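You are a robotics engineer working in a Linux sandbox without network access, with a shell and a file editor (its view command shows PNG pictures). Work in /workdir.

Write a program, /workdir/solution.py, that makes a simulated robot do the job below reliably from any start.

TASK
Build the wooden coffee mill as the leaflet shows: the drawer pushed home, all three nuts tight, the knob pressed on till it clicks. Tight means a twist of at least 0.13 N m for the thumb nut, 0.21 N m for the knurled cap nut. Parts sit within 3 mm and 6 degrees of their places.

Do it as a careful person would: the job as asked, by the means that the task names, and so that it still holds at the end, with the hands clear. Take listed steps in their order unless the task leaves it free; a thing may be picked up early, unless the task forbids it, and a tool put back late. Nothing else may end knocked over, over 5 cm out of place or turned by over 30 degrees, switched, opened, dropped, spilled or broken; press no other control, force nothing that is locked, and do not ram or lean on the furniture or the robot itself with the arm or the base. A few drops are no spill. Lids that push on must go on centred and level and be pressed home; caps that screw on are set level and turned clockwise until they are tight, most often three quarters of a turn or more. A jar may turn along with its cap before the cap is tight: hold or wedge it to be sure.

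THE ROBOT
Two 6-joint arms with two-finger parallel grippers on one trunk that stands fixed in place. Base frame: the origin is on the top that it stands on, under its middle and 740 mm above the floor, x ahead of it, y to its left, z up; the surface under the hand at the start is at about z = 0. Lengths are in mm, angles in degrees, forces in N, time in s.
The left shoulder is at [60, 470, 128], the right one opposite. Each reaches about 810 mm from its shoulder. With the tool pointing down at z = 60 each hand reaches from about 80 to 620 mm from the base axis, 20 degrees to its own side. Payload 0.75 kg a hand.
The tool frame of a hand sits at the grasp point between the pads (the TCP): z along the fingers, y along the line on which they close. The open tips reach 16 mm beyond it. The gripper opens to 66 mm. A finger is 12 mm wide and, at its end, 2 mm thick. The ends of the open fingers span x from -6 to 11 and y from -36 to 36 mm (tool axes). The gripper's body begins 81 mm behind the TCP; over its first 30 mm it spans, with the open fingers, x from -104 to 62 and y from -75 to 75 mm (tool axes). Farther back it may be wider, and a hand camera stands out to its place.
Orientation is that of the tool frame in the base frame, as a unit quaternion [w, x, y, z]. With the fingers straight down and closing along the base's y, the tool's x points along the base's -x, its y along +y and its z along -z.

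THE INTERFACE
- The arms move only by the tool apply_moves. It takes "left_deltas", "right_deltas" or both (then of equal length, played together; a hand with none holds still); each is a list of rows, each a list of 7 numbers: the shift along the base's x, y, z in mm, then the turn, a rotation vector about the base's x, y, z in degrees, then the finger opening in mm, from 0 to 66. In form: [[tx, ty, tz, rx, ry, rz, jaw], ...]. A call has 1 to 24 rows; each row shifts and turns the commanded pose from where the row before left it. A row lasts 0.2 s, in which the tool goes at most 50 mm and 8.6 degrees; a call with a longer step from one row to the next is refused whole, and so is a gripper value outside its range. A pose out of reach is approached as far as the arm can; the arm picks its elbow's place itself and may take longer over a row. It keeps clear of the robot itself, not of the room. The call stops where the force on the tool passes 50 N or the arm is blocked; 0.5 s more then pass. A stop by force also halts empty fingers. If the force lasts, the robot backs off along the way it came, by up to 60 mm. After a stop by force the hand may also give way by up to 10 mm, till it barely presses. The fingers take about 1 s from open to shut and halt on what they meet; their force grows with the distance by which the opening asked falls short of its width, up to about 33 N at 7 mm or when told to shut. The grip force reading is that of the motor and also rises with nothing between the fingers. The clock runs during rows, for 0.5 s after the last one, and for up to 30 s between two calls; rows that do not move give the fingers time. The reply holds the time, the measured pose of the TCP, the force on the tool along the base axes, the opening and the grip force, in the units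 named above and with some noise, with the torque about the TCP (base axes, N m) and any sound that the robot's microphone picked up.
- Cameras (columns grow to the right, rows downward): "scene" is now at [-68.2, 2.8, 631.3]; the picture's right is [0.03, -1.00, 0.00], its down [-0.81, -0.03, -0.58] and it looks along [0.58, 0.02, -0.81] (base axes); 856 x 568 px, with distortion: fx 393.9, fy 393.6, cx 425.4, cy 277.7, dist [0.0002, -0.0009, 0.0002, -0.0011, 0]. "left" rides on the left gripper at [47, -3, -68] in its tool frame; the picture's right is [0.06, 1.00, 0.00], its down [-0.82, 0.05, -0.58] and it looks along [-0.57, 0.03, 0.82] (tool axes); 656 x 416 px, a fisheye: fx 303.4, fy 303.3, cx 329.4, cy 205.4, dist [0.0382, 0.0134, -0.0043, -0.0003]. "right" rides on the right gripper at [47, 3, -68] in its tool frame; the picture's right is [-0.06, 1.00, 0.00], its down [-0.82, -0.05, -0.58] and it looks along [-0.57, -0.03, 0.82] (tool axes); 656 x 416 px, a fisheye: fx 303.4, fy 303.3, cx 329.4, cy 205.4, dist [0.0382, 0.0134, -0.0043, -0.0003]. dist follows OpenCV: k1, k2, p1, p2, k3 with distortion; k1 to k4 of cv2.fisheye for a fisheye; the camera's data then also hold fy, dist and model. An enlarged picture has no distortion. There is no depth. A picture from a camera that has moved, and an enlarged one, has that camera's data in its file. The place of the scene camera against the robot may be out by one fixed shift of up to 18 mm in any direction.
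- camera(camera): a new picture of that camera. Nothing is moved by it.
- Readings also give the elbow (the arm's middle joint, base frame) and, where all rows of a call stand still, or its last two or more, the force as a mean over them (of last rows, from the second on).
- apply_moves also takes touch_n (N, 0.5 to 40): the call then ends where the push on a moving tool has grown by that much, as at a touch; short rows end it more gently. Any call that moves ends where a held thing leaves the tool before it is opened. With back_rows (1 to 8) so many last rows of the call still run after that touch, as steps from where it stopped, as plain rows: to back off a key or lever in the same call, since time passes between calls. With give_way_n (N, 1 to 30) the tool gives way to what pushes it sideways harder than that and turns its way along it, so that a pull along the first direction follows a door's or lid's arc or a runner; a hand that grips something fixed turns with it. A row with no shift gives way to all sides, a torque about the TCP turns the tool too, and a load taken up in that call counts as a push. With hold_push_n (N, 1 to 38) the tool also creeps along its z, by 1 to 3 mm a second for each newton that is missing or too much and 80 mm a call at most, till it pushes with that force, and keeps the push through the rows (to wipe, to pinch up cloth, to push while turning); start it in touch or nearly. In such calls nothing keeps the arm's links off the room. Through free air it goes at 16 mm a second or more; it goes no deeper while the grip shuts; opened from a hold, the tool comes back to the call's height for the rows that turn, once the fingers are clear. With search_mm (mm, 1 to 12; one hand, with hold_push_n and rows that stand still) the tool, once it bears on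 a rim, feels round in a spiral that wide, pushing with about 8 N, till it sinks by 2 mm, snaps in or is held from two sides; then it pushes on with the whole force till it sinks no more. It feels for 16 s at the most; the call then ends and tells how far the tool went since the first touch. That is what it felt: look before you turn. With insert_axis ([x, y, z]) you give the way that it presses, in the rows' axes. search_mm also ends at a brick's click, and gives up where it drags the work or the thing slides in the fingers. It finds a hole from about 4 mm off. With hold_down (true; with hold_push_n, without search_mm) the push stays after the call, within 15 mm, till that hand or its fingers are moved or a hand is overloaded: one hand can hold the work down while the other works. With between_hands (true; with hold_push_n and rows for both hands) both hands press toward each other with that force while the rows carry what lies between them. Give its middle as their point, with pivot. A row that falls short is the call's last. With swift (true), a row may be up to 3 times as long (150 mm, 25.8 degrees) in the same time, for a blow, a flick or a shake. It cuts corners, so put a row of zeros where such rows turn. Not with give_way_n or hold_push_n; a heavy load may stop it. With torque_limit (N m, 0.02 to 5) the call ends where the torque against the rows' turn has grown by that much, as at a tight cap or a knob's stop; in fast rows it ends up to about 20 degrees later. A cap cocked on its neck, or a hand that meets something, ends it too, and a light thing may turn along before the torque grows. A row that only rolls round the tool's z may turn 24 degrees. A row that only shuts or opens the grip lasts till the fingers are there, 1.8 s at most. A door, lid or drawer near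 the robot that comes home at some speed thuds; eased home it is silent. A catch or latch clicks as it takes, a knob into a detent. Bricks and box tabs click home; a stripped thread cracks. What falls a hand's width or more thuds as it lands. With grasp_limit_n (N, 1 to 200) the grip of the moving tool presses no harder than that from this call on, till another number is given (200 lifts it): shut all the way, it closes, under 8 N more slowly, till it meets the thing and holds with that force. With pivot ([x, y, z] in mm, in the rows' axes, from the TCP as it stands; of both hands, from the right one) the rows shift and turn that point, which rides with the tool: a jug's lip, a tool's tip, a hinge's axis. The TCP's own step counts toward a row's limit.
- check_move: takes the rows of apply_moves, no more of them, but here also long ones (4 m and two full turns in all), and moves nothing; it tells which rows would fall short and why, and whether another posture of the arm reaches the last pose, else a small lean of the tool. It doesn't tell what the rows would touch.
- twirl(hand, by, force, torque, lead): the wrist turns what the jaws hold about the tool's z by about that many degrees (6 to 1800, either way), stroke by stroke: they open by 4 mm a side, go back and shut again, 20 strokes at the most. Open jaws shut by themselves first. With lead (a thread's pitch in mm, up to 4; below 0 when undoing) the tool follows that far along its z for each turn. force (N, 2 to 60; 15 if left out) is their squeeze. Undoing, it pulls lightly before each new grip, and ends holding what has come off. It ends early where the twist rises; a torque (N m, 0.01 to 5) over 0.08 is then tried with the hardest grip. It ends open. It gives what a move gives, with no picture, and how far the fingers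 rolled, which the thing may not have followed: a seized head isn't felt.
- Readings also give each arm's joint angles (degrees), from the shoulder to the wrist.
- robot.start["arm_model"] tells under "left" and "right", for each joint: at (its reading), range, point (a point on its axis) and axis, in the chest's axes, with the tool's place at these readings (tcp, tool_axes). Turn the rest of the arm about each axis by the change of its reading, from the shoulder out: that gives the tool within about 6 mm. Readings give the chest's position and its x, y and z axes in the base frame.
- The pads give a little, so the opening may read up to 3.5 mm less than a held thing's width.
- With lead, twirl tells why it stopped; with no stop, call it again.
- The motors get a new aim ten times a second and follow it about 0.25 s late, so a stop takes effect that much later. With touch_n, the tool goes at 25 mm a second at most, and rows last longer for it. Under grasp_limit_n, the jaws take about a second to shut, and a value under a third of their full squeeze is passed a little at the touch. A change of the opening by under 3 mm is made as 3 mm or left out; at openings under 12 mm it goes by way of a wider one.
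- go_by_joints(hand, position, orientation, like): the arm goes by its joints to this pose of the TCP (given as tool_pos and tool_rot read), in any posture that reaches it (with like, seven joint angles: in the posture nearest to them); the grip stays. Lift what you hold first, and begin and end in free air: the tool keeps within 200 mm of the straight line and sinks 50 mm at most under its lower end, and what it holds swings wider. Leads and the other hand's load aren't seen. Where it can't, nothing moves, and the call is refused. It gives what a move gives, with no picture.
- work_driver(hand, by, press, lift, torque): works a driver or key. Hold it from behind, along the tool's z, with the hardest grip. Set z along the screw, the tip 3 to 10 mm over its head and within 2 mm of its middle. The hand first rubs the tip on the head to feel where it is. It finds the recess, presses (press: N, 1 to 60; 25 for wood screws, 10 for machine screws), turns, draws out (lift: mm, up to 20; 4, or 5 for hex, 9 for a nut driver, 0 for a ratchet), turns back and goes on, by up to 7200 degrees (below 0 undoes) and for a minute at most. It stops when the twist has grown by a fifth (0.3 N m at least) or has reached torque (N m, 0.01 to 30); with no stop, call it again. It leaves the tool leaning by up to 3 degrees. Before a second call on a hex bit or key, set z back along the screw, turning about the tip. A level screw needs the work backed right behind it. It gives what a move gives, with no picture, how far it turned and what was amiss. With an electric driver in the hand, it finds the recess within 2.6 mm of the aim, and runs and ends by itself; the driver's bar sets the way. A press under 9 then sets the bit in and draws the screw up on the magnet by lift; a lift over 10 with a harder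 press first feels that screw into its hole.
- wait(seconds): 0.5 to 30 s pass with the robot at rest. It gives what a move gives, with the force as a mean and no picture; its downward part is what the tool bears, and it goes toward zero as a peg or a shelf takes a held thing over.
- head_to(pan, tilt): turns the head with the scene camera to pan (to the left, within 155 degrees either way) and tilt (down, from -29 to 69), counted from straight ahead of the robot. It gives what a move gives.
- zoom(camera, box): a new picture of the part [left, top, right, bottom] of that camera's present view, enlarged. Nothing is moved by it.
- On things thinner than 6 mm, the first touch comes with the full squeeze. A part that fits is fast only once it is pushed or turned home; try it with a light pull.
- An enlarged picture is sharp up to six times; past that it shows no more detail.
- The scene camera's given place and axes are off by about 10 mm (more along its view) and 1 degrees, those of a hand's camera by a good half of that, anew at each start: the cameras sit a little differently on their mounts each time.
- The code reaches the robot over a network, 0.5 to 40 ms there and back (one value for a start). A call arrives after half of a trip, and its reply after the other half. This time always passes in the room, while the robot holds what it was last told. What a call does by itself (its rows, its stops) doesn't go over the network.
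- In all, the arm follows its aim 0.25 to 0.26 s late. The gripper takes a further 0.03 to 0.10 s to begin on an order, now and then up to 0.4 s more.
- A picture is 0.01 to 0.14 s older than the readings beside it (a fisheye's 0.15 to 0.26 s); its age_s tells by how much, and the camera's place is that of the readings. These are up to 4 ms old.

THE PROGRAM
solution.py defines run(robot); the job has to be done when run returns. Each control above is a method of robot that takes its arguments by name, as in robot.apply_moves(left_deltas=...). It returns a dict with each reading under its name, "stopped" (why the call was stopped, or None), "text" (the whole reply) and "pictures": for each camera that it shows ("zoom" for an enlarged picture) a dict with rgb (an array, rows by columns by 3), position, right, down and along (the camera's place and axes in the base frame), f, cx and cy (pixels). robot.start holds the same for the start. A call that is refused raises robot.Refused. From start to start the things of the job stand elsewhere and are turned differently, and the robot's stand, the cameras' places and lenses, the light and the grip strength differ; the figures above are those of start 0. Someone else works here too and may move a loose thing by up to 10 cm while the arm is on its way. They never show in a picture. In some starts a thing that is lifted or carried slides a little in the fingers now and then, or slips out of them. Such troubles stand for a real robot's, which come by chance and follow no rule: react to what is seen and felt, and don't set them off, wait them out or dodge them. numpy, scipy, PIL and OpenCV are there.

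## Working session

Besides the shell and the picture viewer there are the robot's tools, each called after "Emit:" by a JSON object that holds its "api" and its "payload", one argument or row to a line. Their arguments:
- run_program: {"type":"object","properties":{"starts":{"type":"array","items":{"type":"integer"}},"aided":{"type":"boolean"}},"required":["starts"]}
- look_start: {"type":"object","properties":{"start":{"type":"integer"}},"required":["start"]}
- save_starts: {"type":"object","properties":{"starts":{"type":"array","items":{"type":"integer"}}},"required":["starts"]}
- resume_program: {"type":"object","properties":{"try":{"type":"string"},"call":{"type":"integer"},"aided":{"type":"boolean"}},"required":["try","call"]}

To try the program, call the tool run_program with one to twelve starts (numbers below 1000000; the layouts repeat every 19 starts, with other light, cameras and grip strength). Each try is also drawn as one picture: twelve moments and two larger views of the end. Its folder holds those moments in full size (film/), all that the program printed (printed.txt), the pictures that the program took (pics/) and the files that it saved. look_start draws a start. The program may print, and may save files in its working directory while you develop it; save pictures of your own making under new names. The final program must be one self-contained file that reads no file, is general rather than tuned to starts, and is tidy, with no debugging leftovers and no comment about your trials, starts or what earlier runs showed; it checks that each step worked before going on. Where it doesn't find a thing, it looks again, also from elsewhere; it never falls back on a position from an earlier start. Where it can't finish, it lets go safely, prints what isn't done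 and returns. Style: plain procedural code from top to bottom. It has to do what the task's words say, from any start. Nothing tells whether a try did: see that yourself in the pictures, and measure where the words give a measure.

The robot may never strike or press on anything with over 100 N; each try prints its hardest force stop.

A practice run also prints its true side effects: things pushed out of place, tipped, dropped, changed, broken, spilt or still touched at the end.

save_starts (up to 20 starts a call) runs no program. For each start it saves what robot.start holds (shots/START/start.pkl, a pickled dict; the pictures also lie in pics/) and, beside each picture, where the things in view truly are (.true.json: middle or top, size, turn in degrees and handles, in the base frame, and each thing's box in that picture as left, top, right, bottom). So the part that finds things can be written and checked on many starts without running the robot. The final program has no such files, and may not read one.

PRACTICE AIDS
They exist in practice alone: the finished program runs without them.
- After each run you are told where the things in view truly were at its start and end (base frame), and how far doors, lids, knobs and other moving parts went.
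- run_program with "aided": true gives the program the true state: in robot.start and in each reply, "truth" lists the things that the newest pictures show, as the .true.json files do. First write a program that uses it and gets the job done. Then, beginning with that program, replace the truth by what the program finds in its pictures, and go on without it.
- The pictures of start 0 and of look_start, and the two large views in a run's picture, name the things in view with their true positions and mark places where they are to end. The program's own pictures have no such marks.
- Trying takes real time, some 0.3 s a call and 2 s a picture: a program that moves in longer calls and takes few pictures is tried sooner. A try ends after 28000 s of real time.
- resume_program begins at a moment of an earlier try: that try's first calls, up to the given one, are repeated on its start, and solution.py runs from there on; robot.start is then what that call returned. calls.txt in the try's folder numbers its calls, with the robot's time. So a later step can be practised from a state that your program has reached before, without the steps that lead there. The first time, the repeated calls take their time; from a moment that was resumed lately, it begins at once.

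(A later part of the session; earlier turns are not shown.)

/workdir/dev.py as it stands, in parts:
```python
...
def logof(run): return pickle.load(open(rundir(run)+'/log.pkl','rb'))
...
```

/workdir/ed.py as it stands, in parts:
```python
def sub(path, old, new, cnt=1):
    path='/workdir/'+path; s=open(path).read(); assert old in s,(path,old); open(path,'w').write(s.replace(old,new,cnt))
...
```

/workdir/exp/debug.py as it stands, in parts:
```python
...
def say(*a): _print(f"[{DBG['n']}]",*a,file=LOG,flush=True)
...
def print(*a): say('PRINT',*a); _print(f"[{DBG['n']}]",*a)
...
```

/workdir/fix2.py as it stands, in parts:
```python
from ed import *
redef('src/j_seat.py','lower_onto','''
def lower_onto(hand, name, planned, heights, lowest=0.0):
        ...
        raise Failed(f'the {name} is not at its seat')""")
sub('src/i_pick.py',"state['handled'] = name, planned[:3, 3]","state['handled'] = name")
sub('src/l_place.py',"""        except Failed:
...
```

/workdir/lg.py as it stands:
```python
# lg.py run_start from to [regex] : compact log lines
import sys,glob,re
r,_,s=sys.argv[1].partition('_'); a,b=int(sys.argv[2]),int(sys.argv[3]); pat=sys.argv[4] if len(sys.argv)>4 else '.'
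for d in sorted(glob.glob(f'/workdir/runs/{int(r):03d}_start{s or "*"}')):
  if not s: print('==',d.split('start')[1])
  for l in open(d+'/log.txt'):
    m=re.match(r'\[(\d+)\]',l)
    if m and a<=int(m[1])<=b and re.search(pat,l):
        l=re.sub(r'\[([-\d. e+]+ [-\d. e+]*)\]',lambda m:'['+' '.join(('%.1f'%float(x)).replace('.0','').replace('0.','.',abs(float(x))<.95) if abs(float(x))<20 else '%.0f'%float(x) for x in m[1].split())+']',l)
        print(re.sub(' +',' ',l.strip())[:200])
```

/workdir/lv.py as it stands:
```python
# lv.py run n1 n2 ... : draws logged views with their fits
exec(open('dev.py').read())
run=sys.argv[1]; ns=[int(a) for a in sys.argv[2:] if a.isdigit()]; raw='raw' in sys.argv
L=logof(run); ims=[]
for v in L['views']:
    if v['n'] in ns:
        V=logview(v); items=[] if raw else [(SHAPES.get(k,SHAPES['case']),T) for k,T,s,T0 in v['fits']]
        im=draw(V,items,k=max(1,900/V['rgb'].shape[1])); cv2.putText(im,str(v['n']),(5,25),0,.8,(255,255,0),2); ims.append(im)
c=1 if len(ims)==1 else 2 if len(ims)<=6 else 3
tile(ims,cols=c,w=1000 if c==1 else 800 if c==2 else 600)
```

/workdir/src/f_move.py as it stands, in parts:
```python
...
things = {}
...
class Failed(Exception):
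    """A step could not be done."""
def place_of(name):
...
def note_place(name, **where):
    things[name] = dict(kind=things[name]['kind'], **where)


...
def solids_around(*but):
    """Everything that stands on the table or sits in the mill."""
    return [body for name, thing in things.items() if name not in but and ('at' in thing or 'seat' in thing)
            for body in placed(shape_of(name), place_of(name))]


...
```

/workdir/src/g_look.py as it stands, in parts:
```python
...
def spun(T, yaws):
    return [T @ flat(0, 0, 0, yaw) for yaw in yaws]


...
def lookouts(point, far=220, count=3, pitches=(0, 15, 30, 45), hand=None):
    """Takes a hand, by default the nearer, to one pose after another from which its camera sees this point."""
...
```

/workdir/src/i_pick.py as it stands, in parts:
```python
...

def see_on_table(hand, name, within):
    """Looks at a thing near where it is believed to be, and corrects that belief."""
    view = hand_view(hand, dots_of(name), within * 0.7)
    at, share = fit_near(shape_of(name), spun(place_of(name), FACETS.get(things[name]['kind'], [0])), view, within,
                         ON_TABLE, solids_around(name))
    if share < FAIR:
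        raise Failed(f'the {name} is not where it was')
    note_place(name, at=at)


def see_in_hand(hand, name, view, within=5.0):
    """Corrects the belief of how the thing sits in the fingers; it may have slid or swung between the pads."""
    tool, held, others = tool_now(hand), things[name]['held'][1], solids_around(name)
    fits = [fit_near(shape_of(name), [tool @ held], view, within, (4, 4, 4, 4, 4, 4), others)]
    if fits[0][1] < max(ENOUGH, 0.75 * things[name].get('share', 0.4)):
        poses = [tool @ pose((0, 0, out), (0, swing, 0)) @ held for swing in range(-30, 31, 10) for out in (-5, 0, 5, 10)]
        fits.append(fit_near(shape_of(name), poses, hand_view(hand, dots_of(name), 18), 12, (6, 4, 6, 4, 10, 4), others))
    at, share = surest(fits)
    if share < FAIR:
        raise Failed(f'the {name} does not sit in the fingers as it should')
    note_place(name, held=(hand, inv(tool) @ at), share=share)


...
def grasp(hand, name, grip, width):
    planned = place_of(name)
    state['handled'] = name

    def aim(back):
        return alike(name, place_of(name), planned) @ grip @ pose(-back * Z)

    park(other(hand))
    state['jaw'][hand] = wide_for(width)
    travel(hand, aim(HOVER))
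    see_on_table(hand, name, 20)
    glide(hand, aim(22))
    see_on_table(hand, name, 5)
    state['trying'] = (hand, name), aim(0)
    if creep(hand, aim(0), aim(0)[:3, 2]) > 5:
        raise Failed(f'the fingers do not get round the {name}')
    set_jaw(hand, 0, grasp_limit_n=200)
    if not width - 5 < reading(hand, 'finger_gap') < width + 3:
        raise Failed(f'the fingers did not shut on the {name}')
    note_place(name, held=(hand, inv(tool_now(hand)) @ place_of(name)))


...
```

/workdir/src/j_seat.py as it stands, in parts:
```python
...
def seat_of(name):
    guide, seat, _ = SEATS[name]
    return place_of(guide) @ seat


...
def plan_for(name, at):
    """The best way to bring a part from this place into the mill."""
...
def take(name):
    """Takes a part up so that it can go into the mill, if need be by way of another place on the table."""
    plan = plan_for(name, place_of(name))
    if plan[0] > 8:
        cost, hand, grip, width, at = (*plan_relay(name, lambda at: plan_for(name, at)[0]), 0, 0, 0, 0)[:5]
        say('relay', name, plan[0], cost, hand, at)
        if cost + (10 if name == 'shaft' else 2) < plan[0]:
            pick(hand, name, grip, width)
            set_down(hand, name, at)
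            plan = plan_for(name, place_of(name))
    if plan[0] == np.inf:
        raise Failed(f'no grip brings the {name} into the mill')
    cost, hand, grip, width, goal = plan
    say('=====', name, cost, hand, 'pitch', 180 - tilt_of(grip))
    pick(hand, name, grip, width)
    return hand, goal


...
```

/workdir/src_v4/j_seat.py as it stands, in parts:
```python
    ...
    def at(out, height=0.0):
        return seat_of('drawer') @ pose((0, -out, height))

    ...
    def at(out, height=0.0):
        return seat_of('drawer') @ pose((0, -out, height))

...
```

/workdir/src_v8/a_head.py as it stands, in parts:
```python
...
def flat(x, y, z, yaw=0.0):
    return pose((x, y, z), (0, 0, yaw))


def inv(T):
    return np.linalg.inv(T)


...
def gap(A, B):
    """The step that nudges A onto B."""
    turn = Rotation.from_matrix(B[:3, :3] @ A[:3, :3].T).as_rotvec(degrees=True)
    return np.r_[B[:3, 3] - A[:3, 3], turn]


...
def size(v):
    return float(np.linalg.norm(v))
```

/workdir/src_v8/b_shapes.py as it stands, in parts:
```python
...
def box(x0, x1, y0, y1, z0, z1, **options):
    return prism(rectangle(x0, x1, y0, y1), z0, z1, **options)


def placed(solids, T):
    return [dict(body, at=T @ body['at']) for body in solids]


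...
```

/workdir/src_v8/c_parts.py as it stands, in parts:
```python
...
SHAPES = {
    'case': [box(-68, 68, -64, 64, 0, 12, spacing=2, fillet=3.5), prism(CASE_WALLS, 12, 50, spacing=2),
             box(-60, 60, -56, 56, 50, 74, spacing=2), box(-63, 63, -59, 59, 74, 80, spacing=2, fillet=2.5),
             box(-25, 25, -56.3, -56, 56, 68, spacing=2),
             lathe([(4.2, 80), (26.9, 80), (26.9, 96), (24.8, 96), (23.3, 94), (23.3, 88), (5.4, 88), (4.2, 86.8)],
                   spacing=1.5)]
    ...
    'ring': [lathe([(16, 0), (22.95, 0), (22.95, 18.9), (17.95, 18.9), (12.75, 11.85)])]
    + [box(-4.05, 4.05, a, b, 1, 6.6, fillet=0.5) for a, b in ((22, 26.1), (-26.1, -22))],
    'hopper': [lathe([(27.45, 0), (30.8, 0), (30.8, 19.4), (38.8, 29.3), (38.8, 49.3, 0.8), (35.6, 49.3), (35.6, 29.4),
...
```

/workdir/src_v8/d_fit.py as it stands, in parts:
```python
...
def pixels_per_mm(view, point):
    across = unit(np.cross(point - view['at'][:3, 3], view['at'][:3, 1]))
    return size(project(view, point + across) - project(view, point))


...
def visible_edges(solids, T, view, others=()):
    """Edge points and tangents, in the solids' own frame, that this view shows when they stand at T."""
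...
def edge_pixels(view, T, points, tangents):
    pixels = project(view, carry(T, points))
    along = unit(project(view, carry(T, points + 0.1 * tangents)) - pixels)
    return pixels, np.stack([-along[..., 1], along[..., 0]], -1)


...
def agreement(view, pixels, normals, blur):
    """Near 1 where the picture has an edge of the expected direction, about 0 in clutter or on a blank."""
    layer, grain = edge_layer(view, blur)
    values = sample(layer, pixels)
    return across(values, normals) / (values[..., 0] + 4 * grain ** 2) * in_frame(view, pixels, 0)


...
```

```bash
cd /workdir && cat > fix6.py <<'EOF'
from ed import *
sub('src/c_parts.py',"[box(-4.05, 4.05, a, b, 1, 6.6, fillet=0.5) for a, b in ((22, 26.1), (-26.1, -22))]","[box(-3.85, 3.85, a, b, 0.75, 6.6, fillet=0.5, spacing=0.5) for a, b in ((22, 26.6), (-26.6, -22))]")
sub('src/i_pick.py','''def see_on_table(''','''def turned_by_lugs(at, view):
    """The ring's pose with its lugs where the picture shows them; among all its edges they count for little."""
    body, *lugs = SHAPES['ring']
    yaws, others, scores = np.arange(-90, 90, 1.5), placed([body], at) + solids_around('ring'), []
    for T in spun(at, yaws):
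        points, tangents = visible_edges(lugs, T, view, others)
        found = agreement(view, *edge_pixels(view, T, points, tangents), 0.33 * pixels_per_mm(view, at[:3, 3]))
        scores.append((found - 0.1).sum() / np.sqrt(len(points) + 40))
    say('lugs', yaws[np.argmax(scores + 0.5 * np.exp(-(yaws / 4) ** 2))], round(max(scores), 1))
    return at @ flat(0, 0, 0, yaws[np.argmax(scores + 0.5 * np.exp(-(yaws / 4) ** 2))])


def see_on_table(''')
sub('src/i_pick.py',"""        raise Failed(f'the {name} is not where it was')
    note_place(name, at=at)""","""        raise Failed(f'the {name} is not where it was')
    note_place(name, at=turned_by_lugs(at, view) if name == 'ring' else at)""")
sub('src/i_pick.py',"""    note_place(name, held=(hand, inv(tool) @ at), share=share)""","""    at = turned_by_lugs(at, view) if name == 'ring' else at
    note_place(name, held=(hand, inv(tool) @ at), share=share)""")
sub('src/i_pick.py',"""    see_on_table(hand, name, 20)
""","""    see_on_table(hand, name, 20)
    if size(gap(planned @ grip, aim(0))[3:]) > 15:
        raise Failed(f'the {name} is turned otherwise than it seemed')
""")
sub('src/j_seat.py',"""    plan = plan_for(name, place_of(name))
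    if plan[0] > 8:""","""    if name == 'ring':
        for hand in lookouts(place_of(name)[:3, 3], 170, 2, (15, 0, 30)):
            see_on_table(hand, name, 20)
    plan = plan_for(name, place_of(name))
    if plan[0] > 8:""")
EOF
python3 fix6.py; python3 lg.py 32_1 120 170 'move|fit dr|=====|PRINT|relay|STOP' | cut -c1-120
```

```text
[120] move right 21 cmd [-44 -49 24] got [-41 -49 32] at [172 -100 222] F [3.8 9.8 3.7] gap 62.1
[121] move right 3 cmd [0 0 0] got [-.1 .1 0] at [171 -100 222] F [-.6 .8 .1] gap 65.9
[122] fit mix share 0.28 moved [1.5 1.2 -.6 -.2 0 -.9] 1.5s
[122] fit mix share 0.28 moved [1.5 1.2 -.6 -.2 0 -.9] 5.2s
[122] ===== drawer 2.925690016532581 right pitch 30.0
[123] move right 12 cmd [183 -223 -152] got [183 -228 -146] at [355 -328 76] F [1.2 .8 3.9] gap 65.9
[124] fit drawer share 0.04 moved [3.9 -9.8 -.1 -0 -0 3.8] 0.5s
[124] PRINT Trying again, as the drawer is not where it was.
[125] move right 12 cmd [-181 227 157] got [-183 228 148] at [172 -100 224] F [.1 -.6 -6.2] gap 65.9
[126] fit mix share 0.28 moved [.4 -.2 -.5 -.3 -0 .1] 0.9s
[126] fit mix share 0.28 moved [.4 -.2 -.5 -.3 -0 0] 5.1s
[127] move right 11 cmd [160 -218 -94] got [160 -214 -88] at [332 -314 136] F [7 3.7 2.4] gap 65.9
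[128] fit drawer share 0.01 moved [-6.7 -21 -.1 -0 -0 -.5] 2.3s
[129] move right 8 cmd [-16 -155 92] got [-10.9 -155 93] at [321 -469 229] F [7.2 -.1 3] gap 65.9
[132] fit drawer share 0.57 moved [5 -13.7 -2.5 -.1 .4 5.2] 4.7s
[132] ===== drawer 3.107710538724163 right pitch 30.0
[133] move right 19 cmd [-17.9 94 -154] got [-19.5 91 -150] at [301 -378 79] F [1.5 0 2.7] gap 65.9
[134] fit drawer share 0.39 moved [-1.1 1.7 2.4 -.3 -.5 .2] 0.3s
[135] move right 4 cmd [-5.4 22 -30] got [-4 22 -29] at [298 -357 49] F [.9 -1.4 4.9] gap 65.9
[136] fit drawer share 0.37 moved [.1 -.1 -0 -.1 0 -.1] 0.3s
[137] move right 5 cmd [-1.6 5.3 -10.6] got [-2.4 4.2 -10.8] at [295 -352 38] F [1.6 -.2 4.8] gap 65.9
[138] move right 5 cmd [.5 4.7 -6.3] got [-.8 5.2 -7.4] at [294 -347 31] F [2.2 -.7 4.9] gap 65.9
[139] move right 3 cmd [2.5 1.4 -1.1] got [1.3 1.5 -1.8] at [296 -346 29] F [.7 -1.1 4.2] gap 65.9
[140] move right 3 cmd [0 0 0] got [-.2 0 -.3] at [295 -346 29] F [2.2 -1.6 6.1] gap 55.0 {'grasp_limit_n': 200}
[141] move right 5 cmd [4.2 .2 34] got [.3 .1 27] at [296 -346 56] F [-.6 0 -8.1] gap 55.0
[142] fit drawer share 0.37 moved [-.1 .1 .5 .1 -.1 .1] 0.9s
[144] move right 27 cmd [-233 228 -.7] got [-232 229 6.1] at [64 -116 62] F [-.6 2.5 4.1] gap 55.0
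[146] fit drawer share 0.35 moved [-.6 -.3 .2 -1.5 2.2 -.4] 0.8s
[146] fit mix share 0.41 moved [-.4 .6 .4 .1 .3 -.1] 0.8s
[147] move right 5 cmd [9.1 4.9 -13.9] got [9.8 3.4 -13.9] at [73 -113 48] F [-2.2 2 3.3] gap 55.0
[149] fit drawer share 0.34 moved [0 -0 -0 -.1 -0 0] 0.7s
[149] fit mix share 0.40 moved [.3 -.3 -.5 -.3 .3 .1] 1.2s
[150] move right 3 cmd [2.3 10.2 3.8] got [3.3 5.5 .1] at [77 -107 48] F [.9 -8.5 1.1] gap 55.0
[151] move right 5 cmd [2.6 -5.7 -8.5] got [.9 -.7 -5.3] at [78 -108 43] F [-1.7 .9 5.3] gap 55.0
[152] move right 3 cmd [-.4 3.6 1.3] got [-0 -.1 -.2] at [78 -108 42] F [1.1 -8.7 3.8] gap 55.0
[153] move right 2 cmd [-.5 2.8 -.1] got [.1 .5 0] at [78 -108 42] F [-1.7 -11 7.5] gap 55.0
[154] move right 2 cmd [-.5 .1 -1.3] got [-.3 .3 -.7] at [77 -107 42] F [0 -10.7 7.4] gap 55.0
[155] move right 5 cmd [5.6 3.1 -.2] got [1.8 2.9 -1] at [79 -104 41] F [-3.4 -10.7 10.1] gap 55.0
[156] move right 5 cmd [6.2 1.8 .9] got [.1 0 -.4] at [79 -104 40] F [-7.6 -18.7 9.8] gap 55.0
[159] fit drawer share 0.35 moved [.5 .3 -.4 .9 -1.6 -.2] 1.0s
[159] fit mix share 0.43 moved [-.2 -.4 .3 0 -.2 .4] 1.8s
[160] move right 5 cmd [-11.6 -13.4 6.2] got [-12.7 -9 2.8] at [67 -114 43] F [-1.7 9.3 -4.5] gap 55.0
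[162] fit drawer share 0.34 moved [-0 0 0 0 0 0] 1.7s
[162] fit mix share 0.41 moved [-.7 -.6 -.5 .1 -.1 -.1] 2.4s
[163] move right 3 cmd [5.2 7.6 9.3] got [5.3 1.5 5.3] at [72 -112 48] F [.7 -.6 -8] gap 55.0
[165] fit drawer share 0.36 moved [-0 0 0 0 0 -0] 2.4s
[165] fit mix share 0.37 moved [.8 0 .1 0 -.2 .2] 1.3s
[166] move right 3 cmd [5.7 4.2 -6.2] got [5.8 4.7 1.7] at [78 -107 50] F [.9 -6.8 .9] gap 55.0
[167] move right 2 cmd [-.3 -1.2 -2.5] got [.2 .5 -2.8] at [78 -107 47] F [2 -8.2 0] gap 55.0
[168] move right 5 cmd [1.1 -5.3 -8.7] got [.1 -1.7 -4.4] at [78 -109 43] F [-1 2.3 3.9] gap 55.0
[169] move right 3 cmd [-1 5.2 .2] got [-.5 .4 -1.4] at [78 -108 41] F [.5 -9.1 4.7] gap 55.0
[170] move right 2 cmd [-.2 2.5 0] got [-.1 .8 -.7] at [78 -107 41] F [-1.3 -12.1 6.8] gap 55.0
```

```bash
cd /workdir && cat > rel.py <<'EOF'
# rel.py run a b part : the part's fitted pose in the case frame at logged views
exec(open('dev.py').read())
L=logof(sys.argv[1]); a,b=int(sys.argv[2]),int(sys.argv[3]); name=sys.argv[4]; V=L['views']
for i,v in enumerate(V):
    if a<=v['n']<=b:
        for k,T,s,T0 in v['fits']:
            if k==name.rstrip(' 12'):
                C=V[min(i+2,len(V)-1)]['things']['case']['at']; things.update(v['things']); note_place('case',at=C)
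                print(v['n'],round(s,2),gap(np.eye(4),inv(seat_of(name))@T).round(1),'q',v['q'].round())
EOF
python3 rel.py 32_1 140 345 drawer; python3 rel.py 32_13 160 290 drawer; python3 lv.py 32_1 158 159
```

```text
142 0.37 [328.2 -44.2  14.   -0.1  -0.5  61.4] q [   7.    6.  128.   38.   52. -116.]
145 0.35 [  -0.4 -112.7   20.5   -2.7   -0.3   -0.3] q [104.  15. 115. -40.  47.  97.]
148 0.34 [   1.9 -101.9    5.     0.4   -0.2   -0.1] q [104.  18. 116. -46.  44. 102.]
158 0.35 [ -2.2 -91.6  -2.8   1.6  -0.1  -0.4] q [102.  19. 115. -47.  43. 101.]
161 0.34 [  -1.1 -107.5    0.9   -0.1    0.     0. ] q [104.  18. 116. -44.  43. 100.]
164 0.36 [   0.5 -103.4    6.6   -0.5    0.1    0. ] q [103.  17. 116. -42.  44.  98.]
174 0.36 [ -1.7 -92.   -1.8   1.1  -0.2  -0.3] q [101.  19. 115. -44.  42.  98.]
177 0.37 [   0.3 -108.     1.7    0.5   -0.1    0.1] q [103.  17. 116. -41.  43.  97.]
180 0.38 [   0.  -101.9    7.1   -0.8    0.    -0.1] q [101.  17. 115. -39.  44.  94.]
190 0.39 [ -2.  -91.9  -2.    1.2  -0.1  -0.3] q [100.  19. 114. -41.  42.  95.]
210 0.31 [323.   18.6 -14.8  -0.3  -0.5 -49.3] q [ 29.   4. 106.  -0.  70.  -0.]
212 0.39 [322.4  18.1 -13.   -0.3   0.3 -49. ] q [ 48.   4. 125. -40.  45.  89.]
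214 0.31 [322.4  18.1 -13.   -0.2   0.2 -49.1] q [ 43.  10. 126. -45.  37.  92.]
220 0.32 [322.1  18.2  14.7  -0.9   0.5 -48.9] q [ 42.   9. 124. -43.  38.  88.]
223 0.38 [   2.  -114.    17.1    0.3   -0.4   -0. ] q [105.  15. 116. -42.  47.  99.]
226 0.37 [  -3.4 -100.     9.     0.2   -0.1   -0.3] q [103.  18. 115. -43.  45.  98.]
236 0.38 [ -1.3 -92.4  -2.    1.3   0.3   0.2] q [101.  19. 115. -43.  42.  98.]
239 0.38 [  -0.5 -108.     0.2    1.2    0.    -0.1] q [103.  17. 116. -40.  44.  97.]
242 0.38 [  -0.3 -103.4    8.5   -0.9   -0.     0. ] q [102.  17. 114. -38.  44.  93.]
251 0.39 [ -1.7 -91.9  -1.7   1.   -0.1   0.1] q [100.  19. 114. -40.  42.  93.]
254 0.39 [   0.1 -108.7    1.8    0.    -0.     0.3] q [102.  17. 115. -38.  43.  94.]
257 0.39 [   0.2 -102.6    5.6   -0.4    0.    -0.2] q [101.  17. 114. -37.  43.  92.]
267 0.42 [ -2.  -91.4  -4.    2.7  -0.1  -0.5] q [ 99.  19. 114. -37.  42.  91.]
287 0.3 [322.8  20.1 -15.5  -0.4   0.8  25.5] q [ 29.   4. 106.  -0.  70.  -0.]
289 0.33 [321.9  19.8 -13.6  -0.1   0.2  25.5] q [ 13.   0. 128.  37.  37. -75.]
291 0.29 [321.6  19.9 -14.1  -0.2   0.   25.5] q [ 16.   7. 129.  44.  30. -81.]
297 0.35 [321.1  18.1  12.3  -0.8   0.2  25.6] q [ 19.   7. 127.  40.  30. -75.]
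300 0.38 [   0.1 -113.8   20.9    0.    -0.2    0.1] q [105.  15. 115. -41.  47.  97.]
303 0.36 [  -0.5 -100.6    3.1    0.8   -0.3   -0. ] q [102.  18. 115. -43.  44.  97.]
311 0.36 [ -1.2 -91.   -1.3   0.6  -0.1   0.2] q [100.  19. 114. -41.  42.  94.]
314 0.37 [   0.1 -108.1    0.8    0.2    0.1   -0.2] q [102.  18. 115. -40.  43.  95.]
317 0.37 [   0.1 -103.1    7.5   -0.8   -0.1   -0.2] q [101.  17. 114. -38.  44.  93.]
328 0.4 [ -1.8 -91.4  -1.1   0.6   0.   -0.5] q [100.  19. 114. -40.  42.  94.]
331 0.4 [  -0.2 -107.6   -0.6    0.6    0.1   -0.6] q [102.  18. 115. -39.  43.  95.]
334 0.4 [   1.5 -103.3    7.3   -0.5   -0.3    0.1] q [101.  17. 114. -37.  44.  90.]
344 0.39 [ -1.5 -91.4  -2.1   1.2  -0.2   0.1] q [ 99.  19. 114. -38.  42.  91.]
161 0.21 [327.9 159.6 -19.1   0.4   0.7 167.5] q [ -14.   15.  112.    8.   80. -160.]
163 0.22 [327.7 159.3 -17.6   0.3  -0.7 166.9] q [ -12.   17.  118.    9.   72. -160.]
169 0.25 [326.6 160.9  13.8   0.6   0.4 166.8] q [ -11.   13.  121.    9.   72. -159.]
170 0.4 [328.4 162.8  16.1   0.4  -0.8 167.1] q [ -11.   13.  121.    9.   72. -159.]
174 0.32 [  -1.5 -113.3   20.3   -0.2   -0.5    0.1] q [ 89.  36.  85. -31.  72. 126.]
177 0.24 [  -0.  -102.6    5.6    0.2    0.3    0.1] q [ 88.  36.  88. -33.  68. 128.]
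179 0.26 [   0.  -102.5    5.1    0.3    0.2    0.1] q [ 88.  36.  88. -33.  68. 128.]
186 0.27 [  0.3 -94.   -2.1   1.4  -0.1   0.7] q [ 87.  37.  89. -33.  67. 127.]
189 0.27 [  -1.3 -109.     3.    -0.4    0.    -0.1] q [ 88.  37.  87. -31.  68. 127.]
192 0.26 [   0.7 -101.5    6.2   -0.    -0.1   -0.1] q [ 88.  36.  88. -32.  68. 126.]
200 0.28 [  0.7 -94.   -3.8   2.5  -0.1   0.7] q [ 87.  36.  90. -32.  66. 126.]
203 0.28 [  -1.6 -108.1    3.6   -0.2    0.1   -0.1] q [ 87.  36.  88. -29.  67. 125.]
206 0.27 [   1.2 -101.9    6.1   -0.2   -0.1   -0.1] q [ 87.  35.  89. -30.  67. 125.]
213 0.3 [  1.7 -94.2  -3.7   2.6  -0.7   0.9] q [ 86.  36.  90. -30.  65. 124.]
236 0.33 [-139.9 -188.7  -10.5    0.1    0.8  113.7] q [-77.  16.  91.  -2.  72.   2.]
282 0.34 [-140.  -190.4  -10.5   -0.1   -0.2  113.8] q [ 81.  35.  81.   6.  33. -13.]
284 0.29 [-140.1 -190.7  -10.3   -0.1   -0.3  113.8] q [ 81.  42.  77.   6.  31. -13.]
290 0.35 [-138.6 -191.3   17.4   -0.2   -0.3  113.9] q [ 82.  43.  73.   5.  34. -11.]
```

View /workdir/m.png

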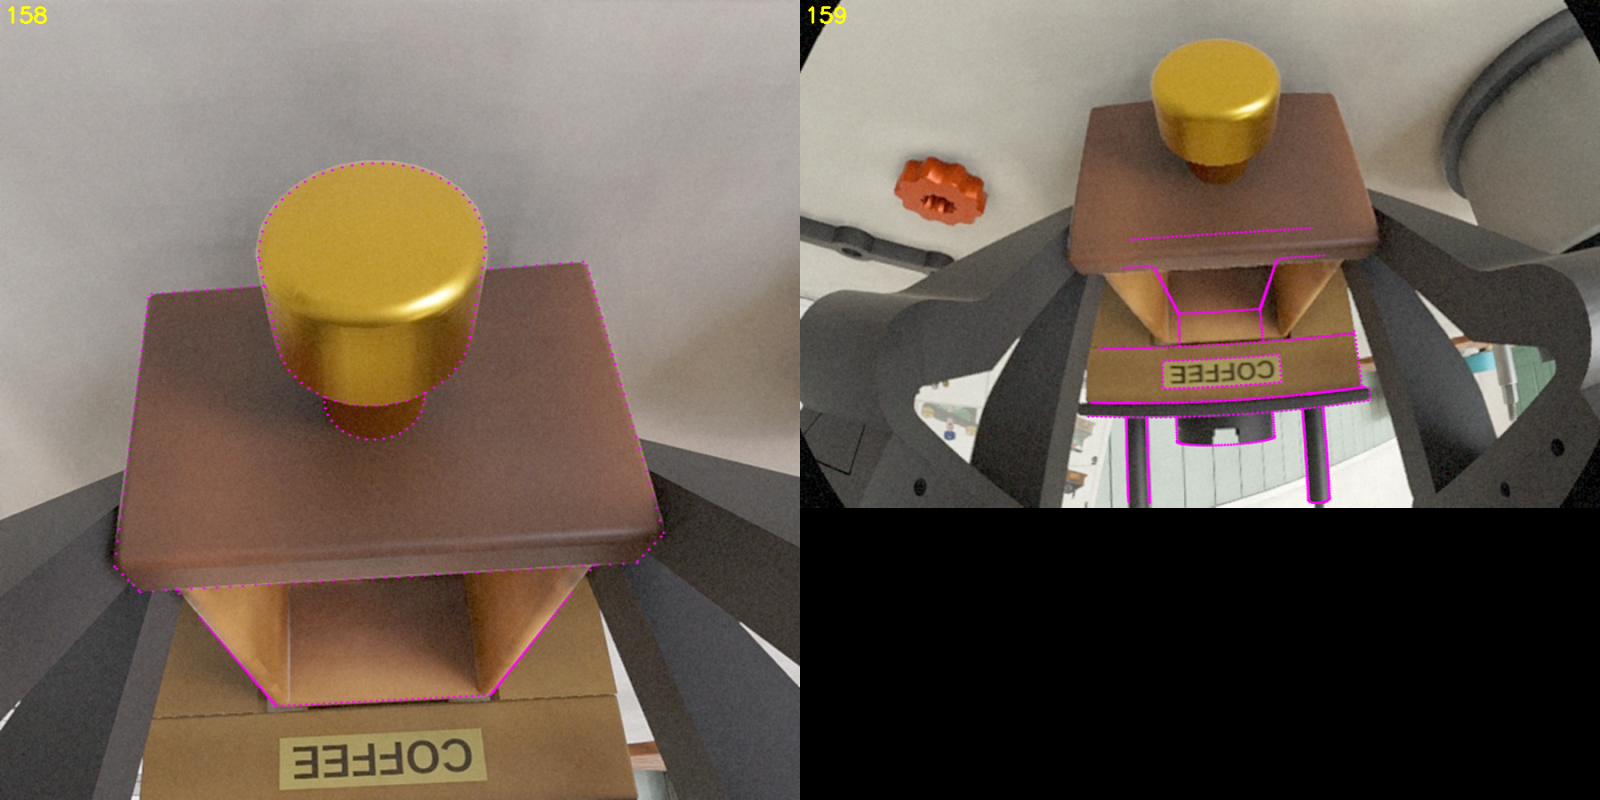

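```bash
cd /workdir && python3 lg.py 32_13 180 186 'move' | cut -c1-110;python3 lg.py 32_13 193 200 'move' | cut -c1-110; echo; python3 lg.py 32_13 300 335 'move' | cut -c1-110 | tail -19; python3 rel.py 32_13 300 350 drawer | cut -c1-60;  python3 lg.py 32_1 385 437 'move|SEAT' | cut -c1-110 | head -24
```

```text
[180] move right 3 cmd [6 -1.2 6.9] got [6.4 -3.6 -2.2] at [179 -85 38] F [0 11.8 -3.6] gap 54.9
[181] move right 4 cmd [.3 .1 -7.1] got [.7 1.3 -1.8] at [180 -84 36] F [0 5.8 -.2] gap 54.9
[182] move right 3 cmd [-1.9 -.7 -5.6] got [.1 .2 -.8] at [180 -84 35] F [-1.2 2.7 3.5] gap 54.9
[183] move right 3 cmd [-.5 -1.6 -1.6] got [-.4 -.2 -.9] at [180 -84 34] F [.5 .3 4.6] gap 54.9
[184] move right 5 cmd [6.7 -1.2 3.8] got [.3 -.6 -.9] at [180 -84 34] F [-1.9 4.4 1] gap 54.9
[193] fit drawer share 0.26 moved [-0 0 -0 .1 .1 0] 0.3s
[193] fit mix share 0.44 moved [.1 -.1 -.3 -0 .1 .1] 0.4s
[194] move right 3 cmd [5.3 -1.2 -.3] got [4.5 -1 -.6] at [178 -84 41] F [-.9 12.7 -3.1] gap 54.9
[195] move right 5 cmd [1.1 -2.5 -14.2] got [2.4 -.4 -3.8] at [181 -84 37] F [-.9 1.6 2.8] gap 54.9
[196] move right 4 cmd [-2.6 0 -3.7] got [-.1 -.3 -1.7] at [180 -84 35] F [-.2 2.3 4.7] gap 54.9
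[197] move right 3 cmd [-1.8 -.2 -2] got [-.4 -0 -1.4] at [180 -84 34] F [1.3 1.8 5.4] gap 54.9
[198] move right 5 cmd [7.7 -1 7.8] got [0 -.6 -1.4] at [180 -85 32] F [-1 7.8 -2.2] gap 54.9

[316] move right 3 cmd [0 0 0] got [0 0 0] at [235 -107 41] F [.1 -.2 -.9] gap 64.7
[317] move right 7 cmd [.8 1.2 50] got [-.6 1.7 43] at [234 -106 84] F [0 -.7 -6.5] gap 64.7
[318] move right 17 cmd [-60 21 -22] got [-60 27 -6.5] at [174 -79 78] F [.4 3.4 4.7] gap 0.0
[319] move right 5 cmd [-.9 .8 -11.9] got [.5 .6 -11.9] at [174 -78 66] F [1.2 2.8 4.1] gap 0.0
[320] move right 5 cmd [-.1 -.3 -12.1] got [-1.1 1.1 -12.2] at [173 -77 54] F [-.7 2.2 2.7] gap 0.0
[321] move right 5 cmd [1.2 -1.3 -11.1] got [1.1 -1.8 -11] at [174 -79 43] F [-.1 1.4 5.1] gap 0.0
[322] move right 4 cmd [-1.3 .8 -3.5] got [-0 .3 -3.9] at [174 -79 39] F [.6 2 4.4] gap 0.0
[323] move right 2 cmd [-.5 .4 -1.1] got [-1.7 .1 -1.7] at [173 -78 37] F [-.8 -1.8 3.3] gap 0.0
[324] move right 5 cmd [6.8 -.9 5.3] got [5 -1.5 -1.6] at [178 -80 35] F [1.8 9.4 -.4] gap 0.0
[325] move right 5 cmd [6.1 -.9 8.2] got [6.2 -3.5 3.3] at [184 -84 39] F [-.2 3.3 -6.5] gap 0.0
[326] move right 5 cmd [5.4 -1 -4.7] got [5.5 -.8 .2] at [189 -84 39] F [-1 -2.8 -2.1] gap 0.0
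[327] move right 5 cmd [5.7 -4.7 -5.7] got [4.8 -2.7 -.4] at [194 -87 38] F [-2.6 -6.2 1.4] gap 0.0
[328] move right 5 cmd [4.5 -3.3 -3.4] got [5.5 -2 -1.6] at [200 -89 37] F [-1.2 -1.1 3.7] gap 0.0
[329] move right 5 cmd [6 -1.5 6.3] got [5.5 -1.6 -.1] at [205 -91 37] F [2.6 9.5 -.6] gap 0.0
[330] move right 5 cmd [6.2 -2.9 3.9] got [5.8 -2.7 1.4] at [211 -93 38] F [2.9 9.8 -2.7] gap 0.0
[331] move right 5 cmd [4.6 -2.9 -.9] got [4.1 -3.1 .4] at [215 -97 39] F [2.1 9.3 -1.2] gap 0.0
[332] move right 5 cmd [7.3 .2 -6.7] got [3.8 -.7 -.7] at [219 -97 38] F [-6.4 -10.6 3.7] gap 0.0
[333] move right 5 cmd [5.2 -3.9 -1.8] got [-.1 -.1 .1] at [219 -97 38] F [-5.5 -2.3 6.5] gap 0.0
[335] move right 3 cmd [-19 10.2 .3] got [-17.9 9.4 1.1] at [200 -88 39] F [-1.6 -4.5 .1] gap 0.0
306 0.3 [  0.8 -80.5  -1.9   1.6   0.1   0.1] q [ 86.  35.  
313 0.34 [  0.1 -31.7  -0.5   0.5  -0.2  -0.5] q [ 79.  33. 
339 0.23 [-0.9 -0.3  0.5 -0.3  0.1  0.1] q [ 84.  31.  80. -
[385] move right 5 cmd [4.1 6.4 1] got [1.6 2.9 -.5] at [80 -104 42] F [-2.1 -14.9 8.6] gap 55.0
[386] move right 5 cmd [5.8 2.3 .1] got [.1 1.1 -1] at [80 -103 41] F [-6.9 -18.5 9.3] gap 55.0
[389] fit drawer share 0.32 moved [.4 .3 -.4 1 -1.6 -.3] 0.3s
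[389] fit mix share 0.41 moved [-2.1 -1.3 -.8 -.1 .2 .1] 0.8s
[390] move right 5 cmd [10.2 9.5 7.9] got [1.7 2.5 3.2] at [84 -100 44] F [-5.3 -13.8 1.5] gap 55.0
[393] fit drawer share 0.35 moved [.1 .1 -.1 .1 -.4 -0] 0.3s
[393] fit mix share 0.43 moved [.8 .2 -0 -.2 -.1 .2] 0.5s
[395] move right 3 cmd [0 0 0] got [.2 .3 .2] at [84 -100 44] F [-.3 1.5 .8] gap 65.0
[396] move right 7 cmd [-.4 1.5 48] got [-.5 -.2 42] at [84 -100 86] F [.6 -.1 -6.5] gap 65.0
[397] move right 11 cmd [-52 -42 -18.9] got [-53 -36 -5.8] at [31 -136 80] F [-.9 2.6 5] gap 0.0
[398] move right 5 cmd [.1 -.5 -12] got [-.4 -1.4 -12.5] at [31 -138 68] F [-.5 1.8 4.8] gap 0.0
[399] move right 5 cmd [.5 .9 -12] got [2.3 2.4 -13.3] at [33 -135 54] F [.3 2.5 4.4] gap 0.0
[400] move right 5 cmd [-3.1 -1.6 -10.8] got [-3 -1.6 -10.5] at [30 -137 44] F [.2 1.9 4.6] gap 0.0
[401] move right 4 cmd [3 .2 -3.4] got [.1 -1.1 -2.2] at [30 -138 42] F [-1.7 2.1 4.2] gap 0.0
[402] move right 4 cmd [.9 2.5 -1.9] got [2.3 .8 -3.1] at [32 -137 39] F [0 -2.9 3.7] gap 0.0
[403] move right 5 cmd [3.5 7.8 3.3] got [4 5.8 .5] at [36 -131 39] F [.1 -9.2 -.5] gap 0.0
[404] move right 5 cmd [6.6 2.1 -.2] got [5 1.1 -.6] at [41 -130 38] F [-.8 -7.3 .1] gap 0.0
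[405] move right 5 cmd [4.9 3.5 .4] got [1 1.8 .4] at [42 -128 39] F [-3.4 -11.5 .1] gap 0.0
[406] move right 5 cmd [5.4 3.7 0] got [-.7 1.2 -.1] at [42 -127 39] F [-6.7 -16 4.7] gap 0.0
[408] move right 3 cmd [-17.2 -12.8 1.1] got [-16.4 -11.1 -.5] at [25 -138 38] F [-1.1 10.3 -1.7] gap 0.0
[409] move right 9 cmd [.1 2.7 67] got [-.9 .1 63] at [24 -138 101] F [-.3 .6 -6.7] gap 0.0
[410] move right 9 cmd [117 -22 46] got [119 -16.1 54] at [143 -154 155] F [1 8 1.5] gap 0.0
[411] move right 3 cmd [0 0 0] got [0 .7 .6] at [143 -153 155] F [1.1 2.7 1.8] gap 65.9
[413] fit mix share 0.23 moved [.2 .7 -.5 -0 -.3 .1] 0.6s
```

```bash
cd /workdir && python3 lg.py 32_3 150 250 'move r|SEAT|fit mix|PRINT' | cut -c1-105 | grep -v 'gap 65.9' | sed 's/move right //' | awk 'NR>3' | head -75
```

```text
[153] 3 cmd [2 2.3 -.2] got [.2 .5 -.5] at [236 -94 41] F [-5.2 -8.1 4] gap 55.1
[154] 3 cmd [0 -1.1 -2.5] got [.2 .1 -.3] at [236 -94 41] F [-3.1 -6.5 7.3] gap 55.1
[155] 2 cmd [-2 -0 -2.1] got [.1 1.5 -.8] at [237 -93 40] F [.5 -.3 7.1] gap 55.1
[156] 5 cmd [1.4 10.2 4.7] got [.6 5.9 -0] at [237 -87 40] F [-4.7 -8.7 3] gap 55.1
[157] 5 cmd [-2.1 5.8 .2] got [-1.3 6.9 .6] at [236 -80 41] F [-5.3 -8.1 2.6] gap 55.1
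[159] fit mix share 0.30 moved [.1 -.4 -.1 -0 -.1 .7] 0.4s
[160] 5 cmd [-1.4 12 .4] got [-1.4 10.9 .8] at [234 -69 42] F [-4.7 -9 2.1] gap 55.1
[161] 5 cmd [-.7 12 -.2] got [-.1 12.8 -.1] at [234 -56 42] F [-4.8 -9.8 3.5] gap 55.1
[162] 5 cmd [-1.6 11.9 -.1] got [-1.2 12 .3] at [233 -44 42] F [-3.4 -8.2 2.5] gap 55.1
[163] 5 cmd [-1.1 9.4 -.4] got [-1.4 9.7 .4] at [232 -35 42] F [-4.2 -10.6 4.1] gap 55.1
[164] 4 cmd [.9 3.8 -.4] got [.2 3.5 -.3] at [232 -31 42] F [-4.3 -11.4 8.3] gap 55.1
[166] fit mix share 0.35 moved [.4 .4 .2 -.3 -.1 -.2] 1.1s
[168] 3 cmd [0 0 0] got [-.8 .9 .3] at [231 -30 42] F [1 2.6 1.4] gap 64.9
[169] 7 cmd [-.3 1.1 51] got [2.4 -1.1 42] at [234 -31 84] F [.3 .3 -7.2] gap 64.9
[170] 10 cmd [-1 -67 -26] got [5.4 -62 -5.9] at [239 -93 78] F [1.1 1.1 4.4] gap 0.0
[171] 5 cmd [-.7 -0.9 -12] got [-1.7 -2 -12.7] at [237 -95 65] F [0 1.5 4.4] gap 0.0
[172] 5 cmd [2.2 .4 -12.1] got [1.7 1.5 -10.9] at [239 -94 54] F [.6 1 3.6] gap 0.0
[173] 5 cmd [-1.5 -.2 -11.9] got [-.1 -1.1 -12.4] at [239 -95 42] F [.8 1 3.7] gap 0.0
[174] 4 cmd [.1 1.9 -1.9] got [-.9 -.6 -2.9] at [238 -96 39] F [-1.6 -3.1 3.3] gap 0.0
[175] 3 cmd [1.2 1.3 -1] got [-.7 .9 -1.4] at [237 -95 37] F [-3.2 -4.9 2.1] gap 0.0
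[176] 5 cmd [.7 8.4 2.5] got [1.1 7.1 .3] at [238 -88 38] F [-5.1 -9 .4] gap 0.0
[177] 5 cmd [-1.4 5.9 -.3] got [-1.2 6.4 -0] at [237 -81 38] F [-3.7 -10 .6] gap 0.0
[178] 5 cmd [-1.2 6.3 -.2] got [-.7 6.5 -1] at [237 -75 37] F [-4.7 -10.6 .8] gap 0.0
[179] 5 cmd [.3 5.6 .7] got [.3 5.1 .6] at [237 -70 37] F [-4.2 -10.5 .1] gap 0.0
[180] 5 cmd [-1.1 5.9 .1] got [-1.1 5.6 .2] at [236 -64 38] F [-4.8 -10.9 .8] gap 0.0
[181] 5 cmd [-1.1 6.3 -.1] got [-1 6 .5] at [235 -58 38] F [-4.6 -11.4 2] gap 0.0
[182] 5 cmd [.2 6 -.6] got [1.2 6.7 -.6] at [236 -51 37] F [-4.7 -12.4 .3] gap 0.0
[183] 5 cmd [-.9 5.3 -.1] got [-.5 4.3 -.2] at [236 -47 37] F [-4.9 -12.2 .2] gap 0.0
[184] 4 cmd [-1.3 2.9 .1] got [-.5 3 -.3] at [235 -44 37] F [-4.7 -12.3 0] gap 0.0
[185] 3 cmd [2.5 -22 7] got [-1.8 -18.8 -1.3] at [233 -63 36] F [5.8 12.8 -2.4] gap 0.0
[186] 9 cmd [-.3 1.2 68] got [.6 -.3 63] at [234 -63 99] F [.4 .9 -6.8] gap 0.0
[187] 17 cmd [85 -411 117] got [86 -406 131] at [320 -469 230] F [8.3 .6 4.6] gap 0.0
[190] fit mix share 0.37 moved [4.2 8 -.2 .2 0 6] 0.5s
[190] SEAT drawer 0.01 [.4 -68 -.3 -.2 0 0]
[193] fit mix share 0.37 moved [-.8 .3 -1.3 0 -.4 .3] 1.7s
[193] SEAT drawer 0.75 [-.2 -4.6 -0 .1 .1 0]
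[193] PRINT Trying again, as the drawer is not home.
[195] fit mix share 0.35 moved [-.1 0 -.8 .3 -.1 -.1] 3.5s
[195] fit mix share 0.35 moved [-.1 0 -.8 .3 -.1 -.1] 2.3s
[198] fit mix share 0.36 moved [.6 -.4 .5 0 -.1 .1] 0.7s
[198] SEAT drawer 0.0 [-0 -74 0 0 -0 -0]
[201] fit mix share 0.32 moved [-.7 .3 -1.3 -.3 .2 -0] 0.4s
[201] SEAT drawer 0.42 [.3 -5 -.1 .2 .2 -.1]
[203] 17 cmd [-67 419 -151] got [-68 412 -154] at [252 -56 77] F [-4.6 -10.2 .2] gap 0.0
[204] 5 cmd [2.1 -5.1 -16.6] got [3.6 .6 -11.1] at [255 -56 65] F [-.9 .1 3.1] gap 0.0
[205] 5 cmd [-3.9 .7 -12] got [-2.2 -.1 -11.3] at [253 -56 54] F [1.1 1.1 4] gap 0.0
[206] 5 cmd [2 -1 -12.1] got [.3 -.5 -13.8] at [253 -56 40] F [.1 .6 4.4] gap 0.0
[207] 4 cmd [-.4 .3 -3.1] got [.3 -.8 -3.3] at [254 -57 37] F [.7 2 4] gap 0.0
[208] 5 cmd [.3 9.7 3.5] got [-.3 6.8 .2] at [253 -50 37] F [-4.3 -10.5 -.2] gap 0.0
[209] 5 cmd [-2.3 5.7 -1] got [-1.9 5.5 -1] at [251 -45 36] F [-2.7 -5.9 1.9] gap 0.0
[210] 5 cmd [-2.1 6.2 0] got [-.2 5.9 .6] at [251 -39 37] F [-4.3 -12.6 1.1] gap 0.0
[211] 5 cmd [-2 5.5 -.6] got [.9 2.1 -1.2] at [252 -37 36] F [-4.1 -14.4 1.9] gap 0.0
[212] 5 cmd [-3.2 4.7 .6] got [-1.8 5.8 -.3] at [250 -31 35] F [-4.3 -14 .3] gap 0.0
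[213] 3 cmd [-2.8 1.9 .8] got [-3 1.9 .6] at [247 -29 36] F [-1.9 -8.1 1.8] gap 0.0
[214] 3 cmd [5 -22 7.9] got [-.8 -16.8 -.1] at [246 -46 36] F [6 14.5 -2.5] gap 0.0
[215] 9 cmd [.1 .8 68] got [-.3 -1.1 63] at [246 -47 98] F [.4 .1 -6.4] gap 0.0
[216] 17 cmd [74 -427 116] got [73 -423 133] at [319 -470 231] F [8.3 -.3 3.5] gap 0.0
[219] fit mix share 0.38 moved [-2.8 8.4 .8 .2 -.3 -1.8] 0.7s
[219] SEAT drawer 0.23 [.4 -52 -.3 .2 .1 0]
[219] PRINT Trying again, as the drawer is not home.
[221] fit mix share 0.35 moved [-.4 .1 -.7 .3 -.1 -.3] 1.4s
[221] fit mix share 0.35 moved [-.4 .1 -.7 .3 -.1 -.3] 2.0s
[224] fit mix share 0.35 moved [.1 -.5 .6 -.1 -0 .3] 0.4s
[224] SEAT drawer 0.0 [.1 -58 -.1 -.1 0 0]
[227] fit mix share 0.33 moved [-1.2 -.2 -1.7 0 -.4 -0] 0.4s
[227] SEAT drawer 0.1 [-0 -16 .1 -.1 -.1 .1]
[231] fit mix share 0.33 moved [-.6 -.2 -1.1 -.3 .5 -0] 0.5s
[231] SEAT drawer 0.47 [-.3 .1 -.6 .3 -.3 -.8]
[233] 18 cmd [-75 433 -150] got [-76 428 -155] at [243 -41 76] F [-5.7 -10.2 .4] gap 0.0
[234] 5 cmd [2.2 -6.5 -16.7] got [3.8 -2.3 -11.1] at [247 -44 65] F [.7 .9 3.9] gap 0.0
[235] 5 cmd [-4.2 2 -12] got [-1.9 1.4 -11.4] at [245 -42 54] F [1 1.5 4.8] gap 0.0
[236] 5 cmd [.9 -.8 -11.9] got [-1.2 -.7 -12.4] at [244 -43 41] F [.2 1.9 4.2] gap 0.0
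[237] 4 cmd [2 -.3 -3.1] got [1.4 -.4 -3.7] at [245 -43 38] F [.2 -.1 4] gap 0.0
[238] 5 cmd [-.7 10 3.6] got [-.9 6.1 .2] at [244 -37 38] F [-5.1 -11.3 -.2] gap 0.0
[239] 5 cmd [-2.1 6.2 -.9] got [-.7 6.4 -.9] at [244 -31 37] F [-4.2 -14.2 1.8] gap 0.0
```

```bash
cd /workdir && python3 lg.py 32_ 0 2000 'TEXT' | cut -c1-150 | sed 's/^\[[0-9]*\] //' | grep -v == | sed 's/[-0-9.]\+/N/g' | sort | uniq -c | sort -rn | head -20; for s in 4 7 8 9 11 12 13; do echo -n "$s: "; python3 lg.py 32_$s 0 400 'SEAT drawer|fit mix' | grep -B1 'SEAT' | head -2 | cut -c1-70 | tr '\n' ' '; echo; done;  python3 lg.py 32_ 0 400 'SEAT drawer' | cut -c1-50 | tr '\n' ' ' | sed 's/SEAT drawer//g; s/==/\n/g'
```

```text
     10 TEXT right hand out of reach, approached as far as the arm can: row N (row N: the arm would meet the robot's body; short by N mm and N degr
      7 TEXT stopped in row N (left hand): the torque grew by the amount asked; the commanded pose is now the measured one
      5 TEXT stopped in row N (left hand): the held thing left the tool; the commanded pose is now the measured one
      5 TEXT left hand out of reach, approached as far as the arm can: row N (row N: joint N at its end (N is at the shoulder); short by N mm and N 
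      4 TEXT right hand out of reach, approached as far as the arm can: row N (row N: the arm would meet the robot's body; short by N mm and N de
      2 TEXT stopped in row N (right hand): the torque grew by the amount asked; the commanded pose is now the measured one
      2 TEXT heard: thud | stopped in row N (left hand): the held thing left the tool; the commanded pose is now the measured one
      2 TEXT heard: snap
      1 TEXT stopped in row N (right hand): the held thing left the tool; the commanded pose is now the measured one
      1 TEXT right hand out of reach, approached as far as the arm can: row N (row N: the arm would meet the robot's body; short by N mm and N deg
      1 TEXT left hand out of reach, approached as far as the arm can: row N (row N: joint N at its end (N is at the shoulder); short by N mm and N d
4: [196] fit mix share 0.31 moved [10.1 4.2 -.4 .2 -.5 .7] 0.5s [196] SEAT drawer 0.32 [.8 .1 -.3 .1 -.3 -.1] 
7: [235] fit mix share 0.31 moved [12.8 3.2 .6 .1 -1.1 .9] 0.5s [235] SEAT drawer 0.43 [1 -.2 -.1 .2 -.2 .6] 
8: [275] fit mix share 0.28 moved [.5 .1 -.8 .4 .1 .2] 0.5s [275] SEAT drawer 0.45 [-.7 .2 -.2 .3 -.2 -.1] 
9: [283] fit mix share 0.24 moved [-.7 .1 -.6 -.4 0 -.3] 0.4s [283] SEAT drawer 0.26 [.4 .1 -.2 .3 .1 0] 
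11: [205] fit mix share 0.31 moved [5.2 -5.2 -.9 .3 -.1 .5] 0.7s [205] SEAT drawer 0.48 [-.8 .3 -.1 -0 -.1 -0] 
12: [171] fit mix share 0.30 moved [-2.2 5 .4 .7 .1 -2.2] 1.0s [171] SEAT drawer 0.02 [-.9 -38 -.2 -.1 .1 .1] 
13: [340] fit mix share 0.28 moved [-.4 -.4 -.8 -.1 -.1 -.2] 0.7s [340] SEAT drawer 0.23 [-.9 -.3 .5 -.3 .1 .1] 

 1 
 11 [205]  0.48 [-.8 .3 -.1 -0 -.1 -0] 
 12 [171]  0.02 [-.9 -38 -.2 -.1 .1 .1] [174]  0.01 [-.6 -40 -.1 -.1 .1 .1] [178]  0.32 [-.5 0 -.3 .1 -.6 -.2] 
 13 [340]  0.23 [-.9 -.3 .5 -.3 .1 .1] 
 14 
 3 [190]  0.01 [.4 -68 -.3 -.2 0 0] [193]  0.75 [-.2 -4.6 -0 .1 .1 0] [198]  0.0 [-0 -74 0 0 -0 -0] [201]  0.42 [.3 -5 -.1 .2 .2 -.1] [219]  0.23 [.4 -52 -.3 .2 .1 0] [224]  0.0 [.1 -58 -.1 -.1 0 0] [227]  0.1 [-0 -16 .1 -.1 -.1 .1] [231]  0.47 [-.3 .1 -.6 .3 -.3 -.8] [248]  0.06 [.2 -50 -.2 .1 -0 -0] [251]  0.1 [0 -15.4 .1 -.1 -.2 0] [255]  0.47 [-.2 .2 -.6 .2 -.2 -.5] 
 4 [196]  0.32 [.8 .1 -.3 .1 -.3 -.1] 
 5 
 6 
 7 [235]  0.43 [1 -.2 -.1 .2 -.2 .6] 
 8 [275]  0.45 [-.7 .2 -.2 .3 -.2 -.1] 
 9 [283]  0.26 [.4 .1 -.2 .3 .1 0] 
```

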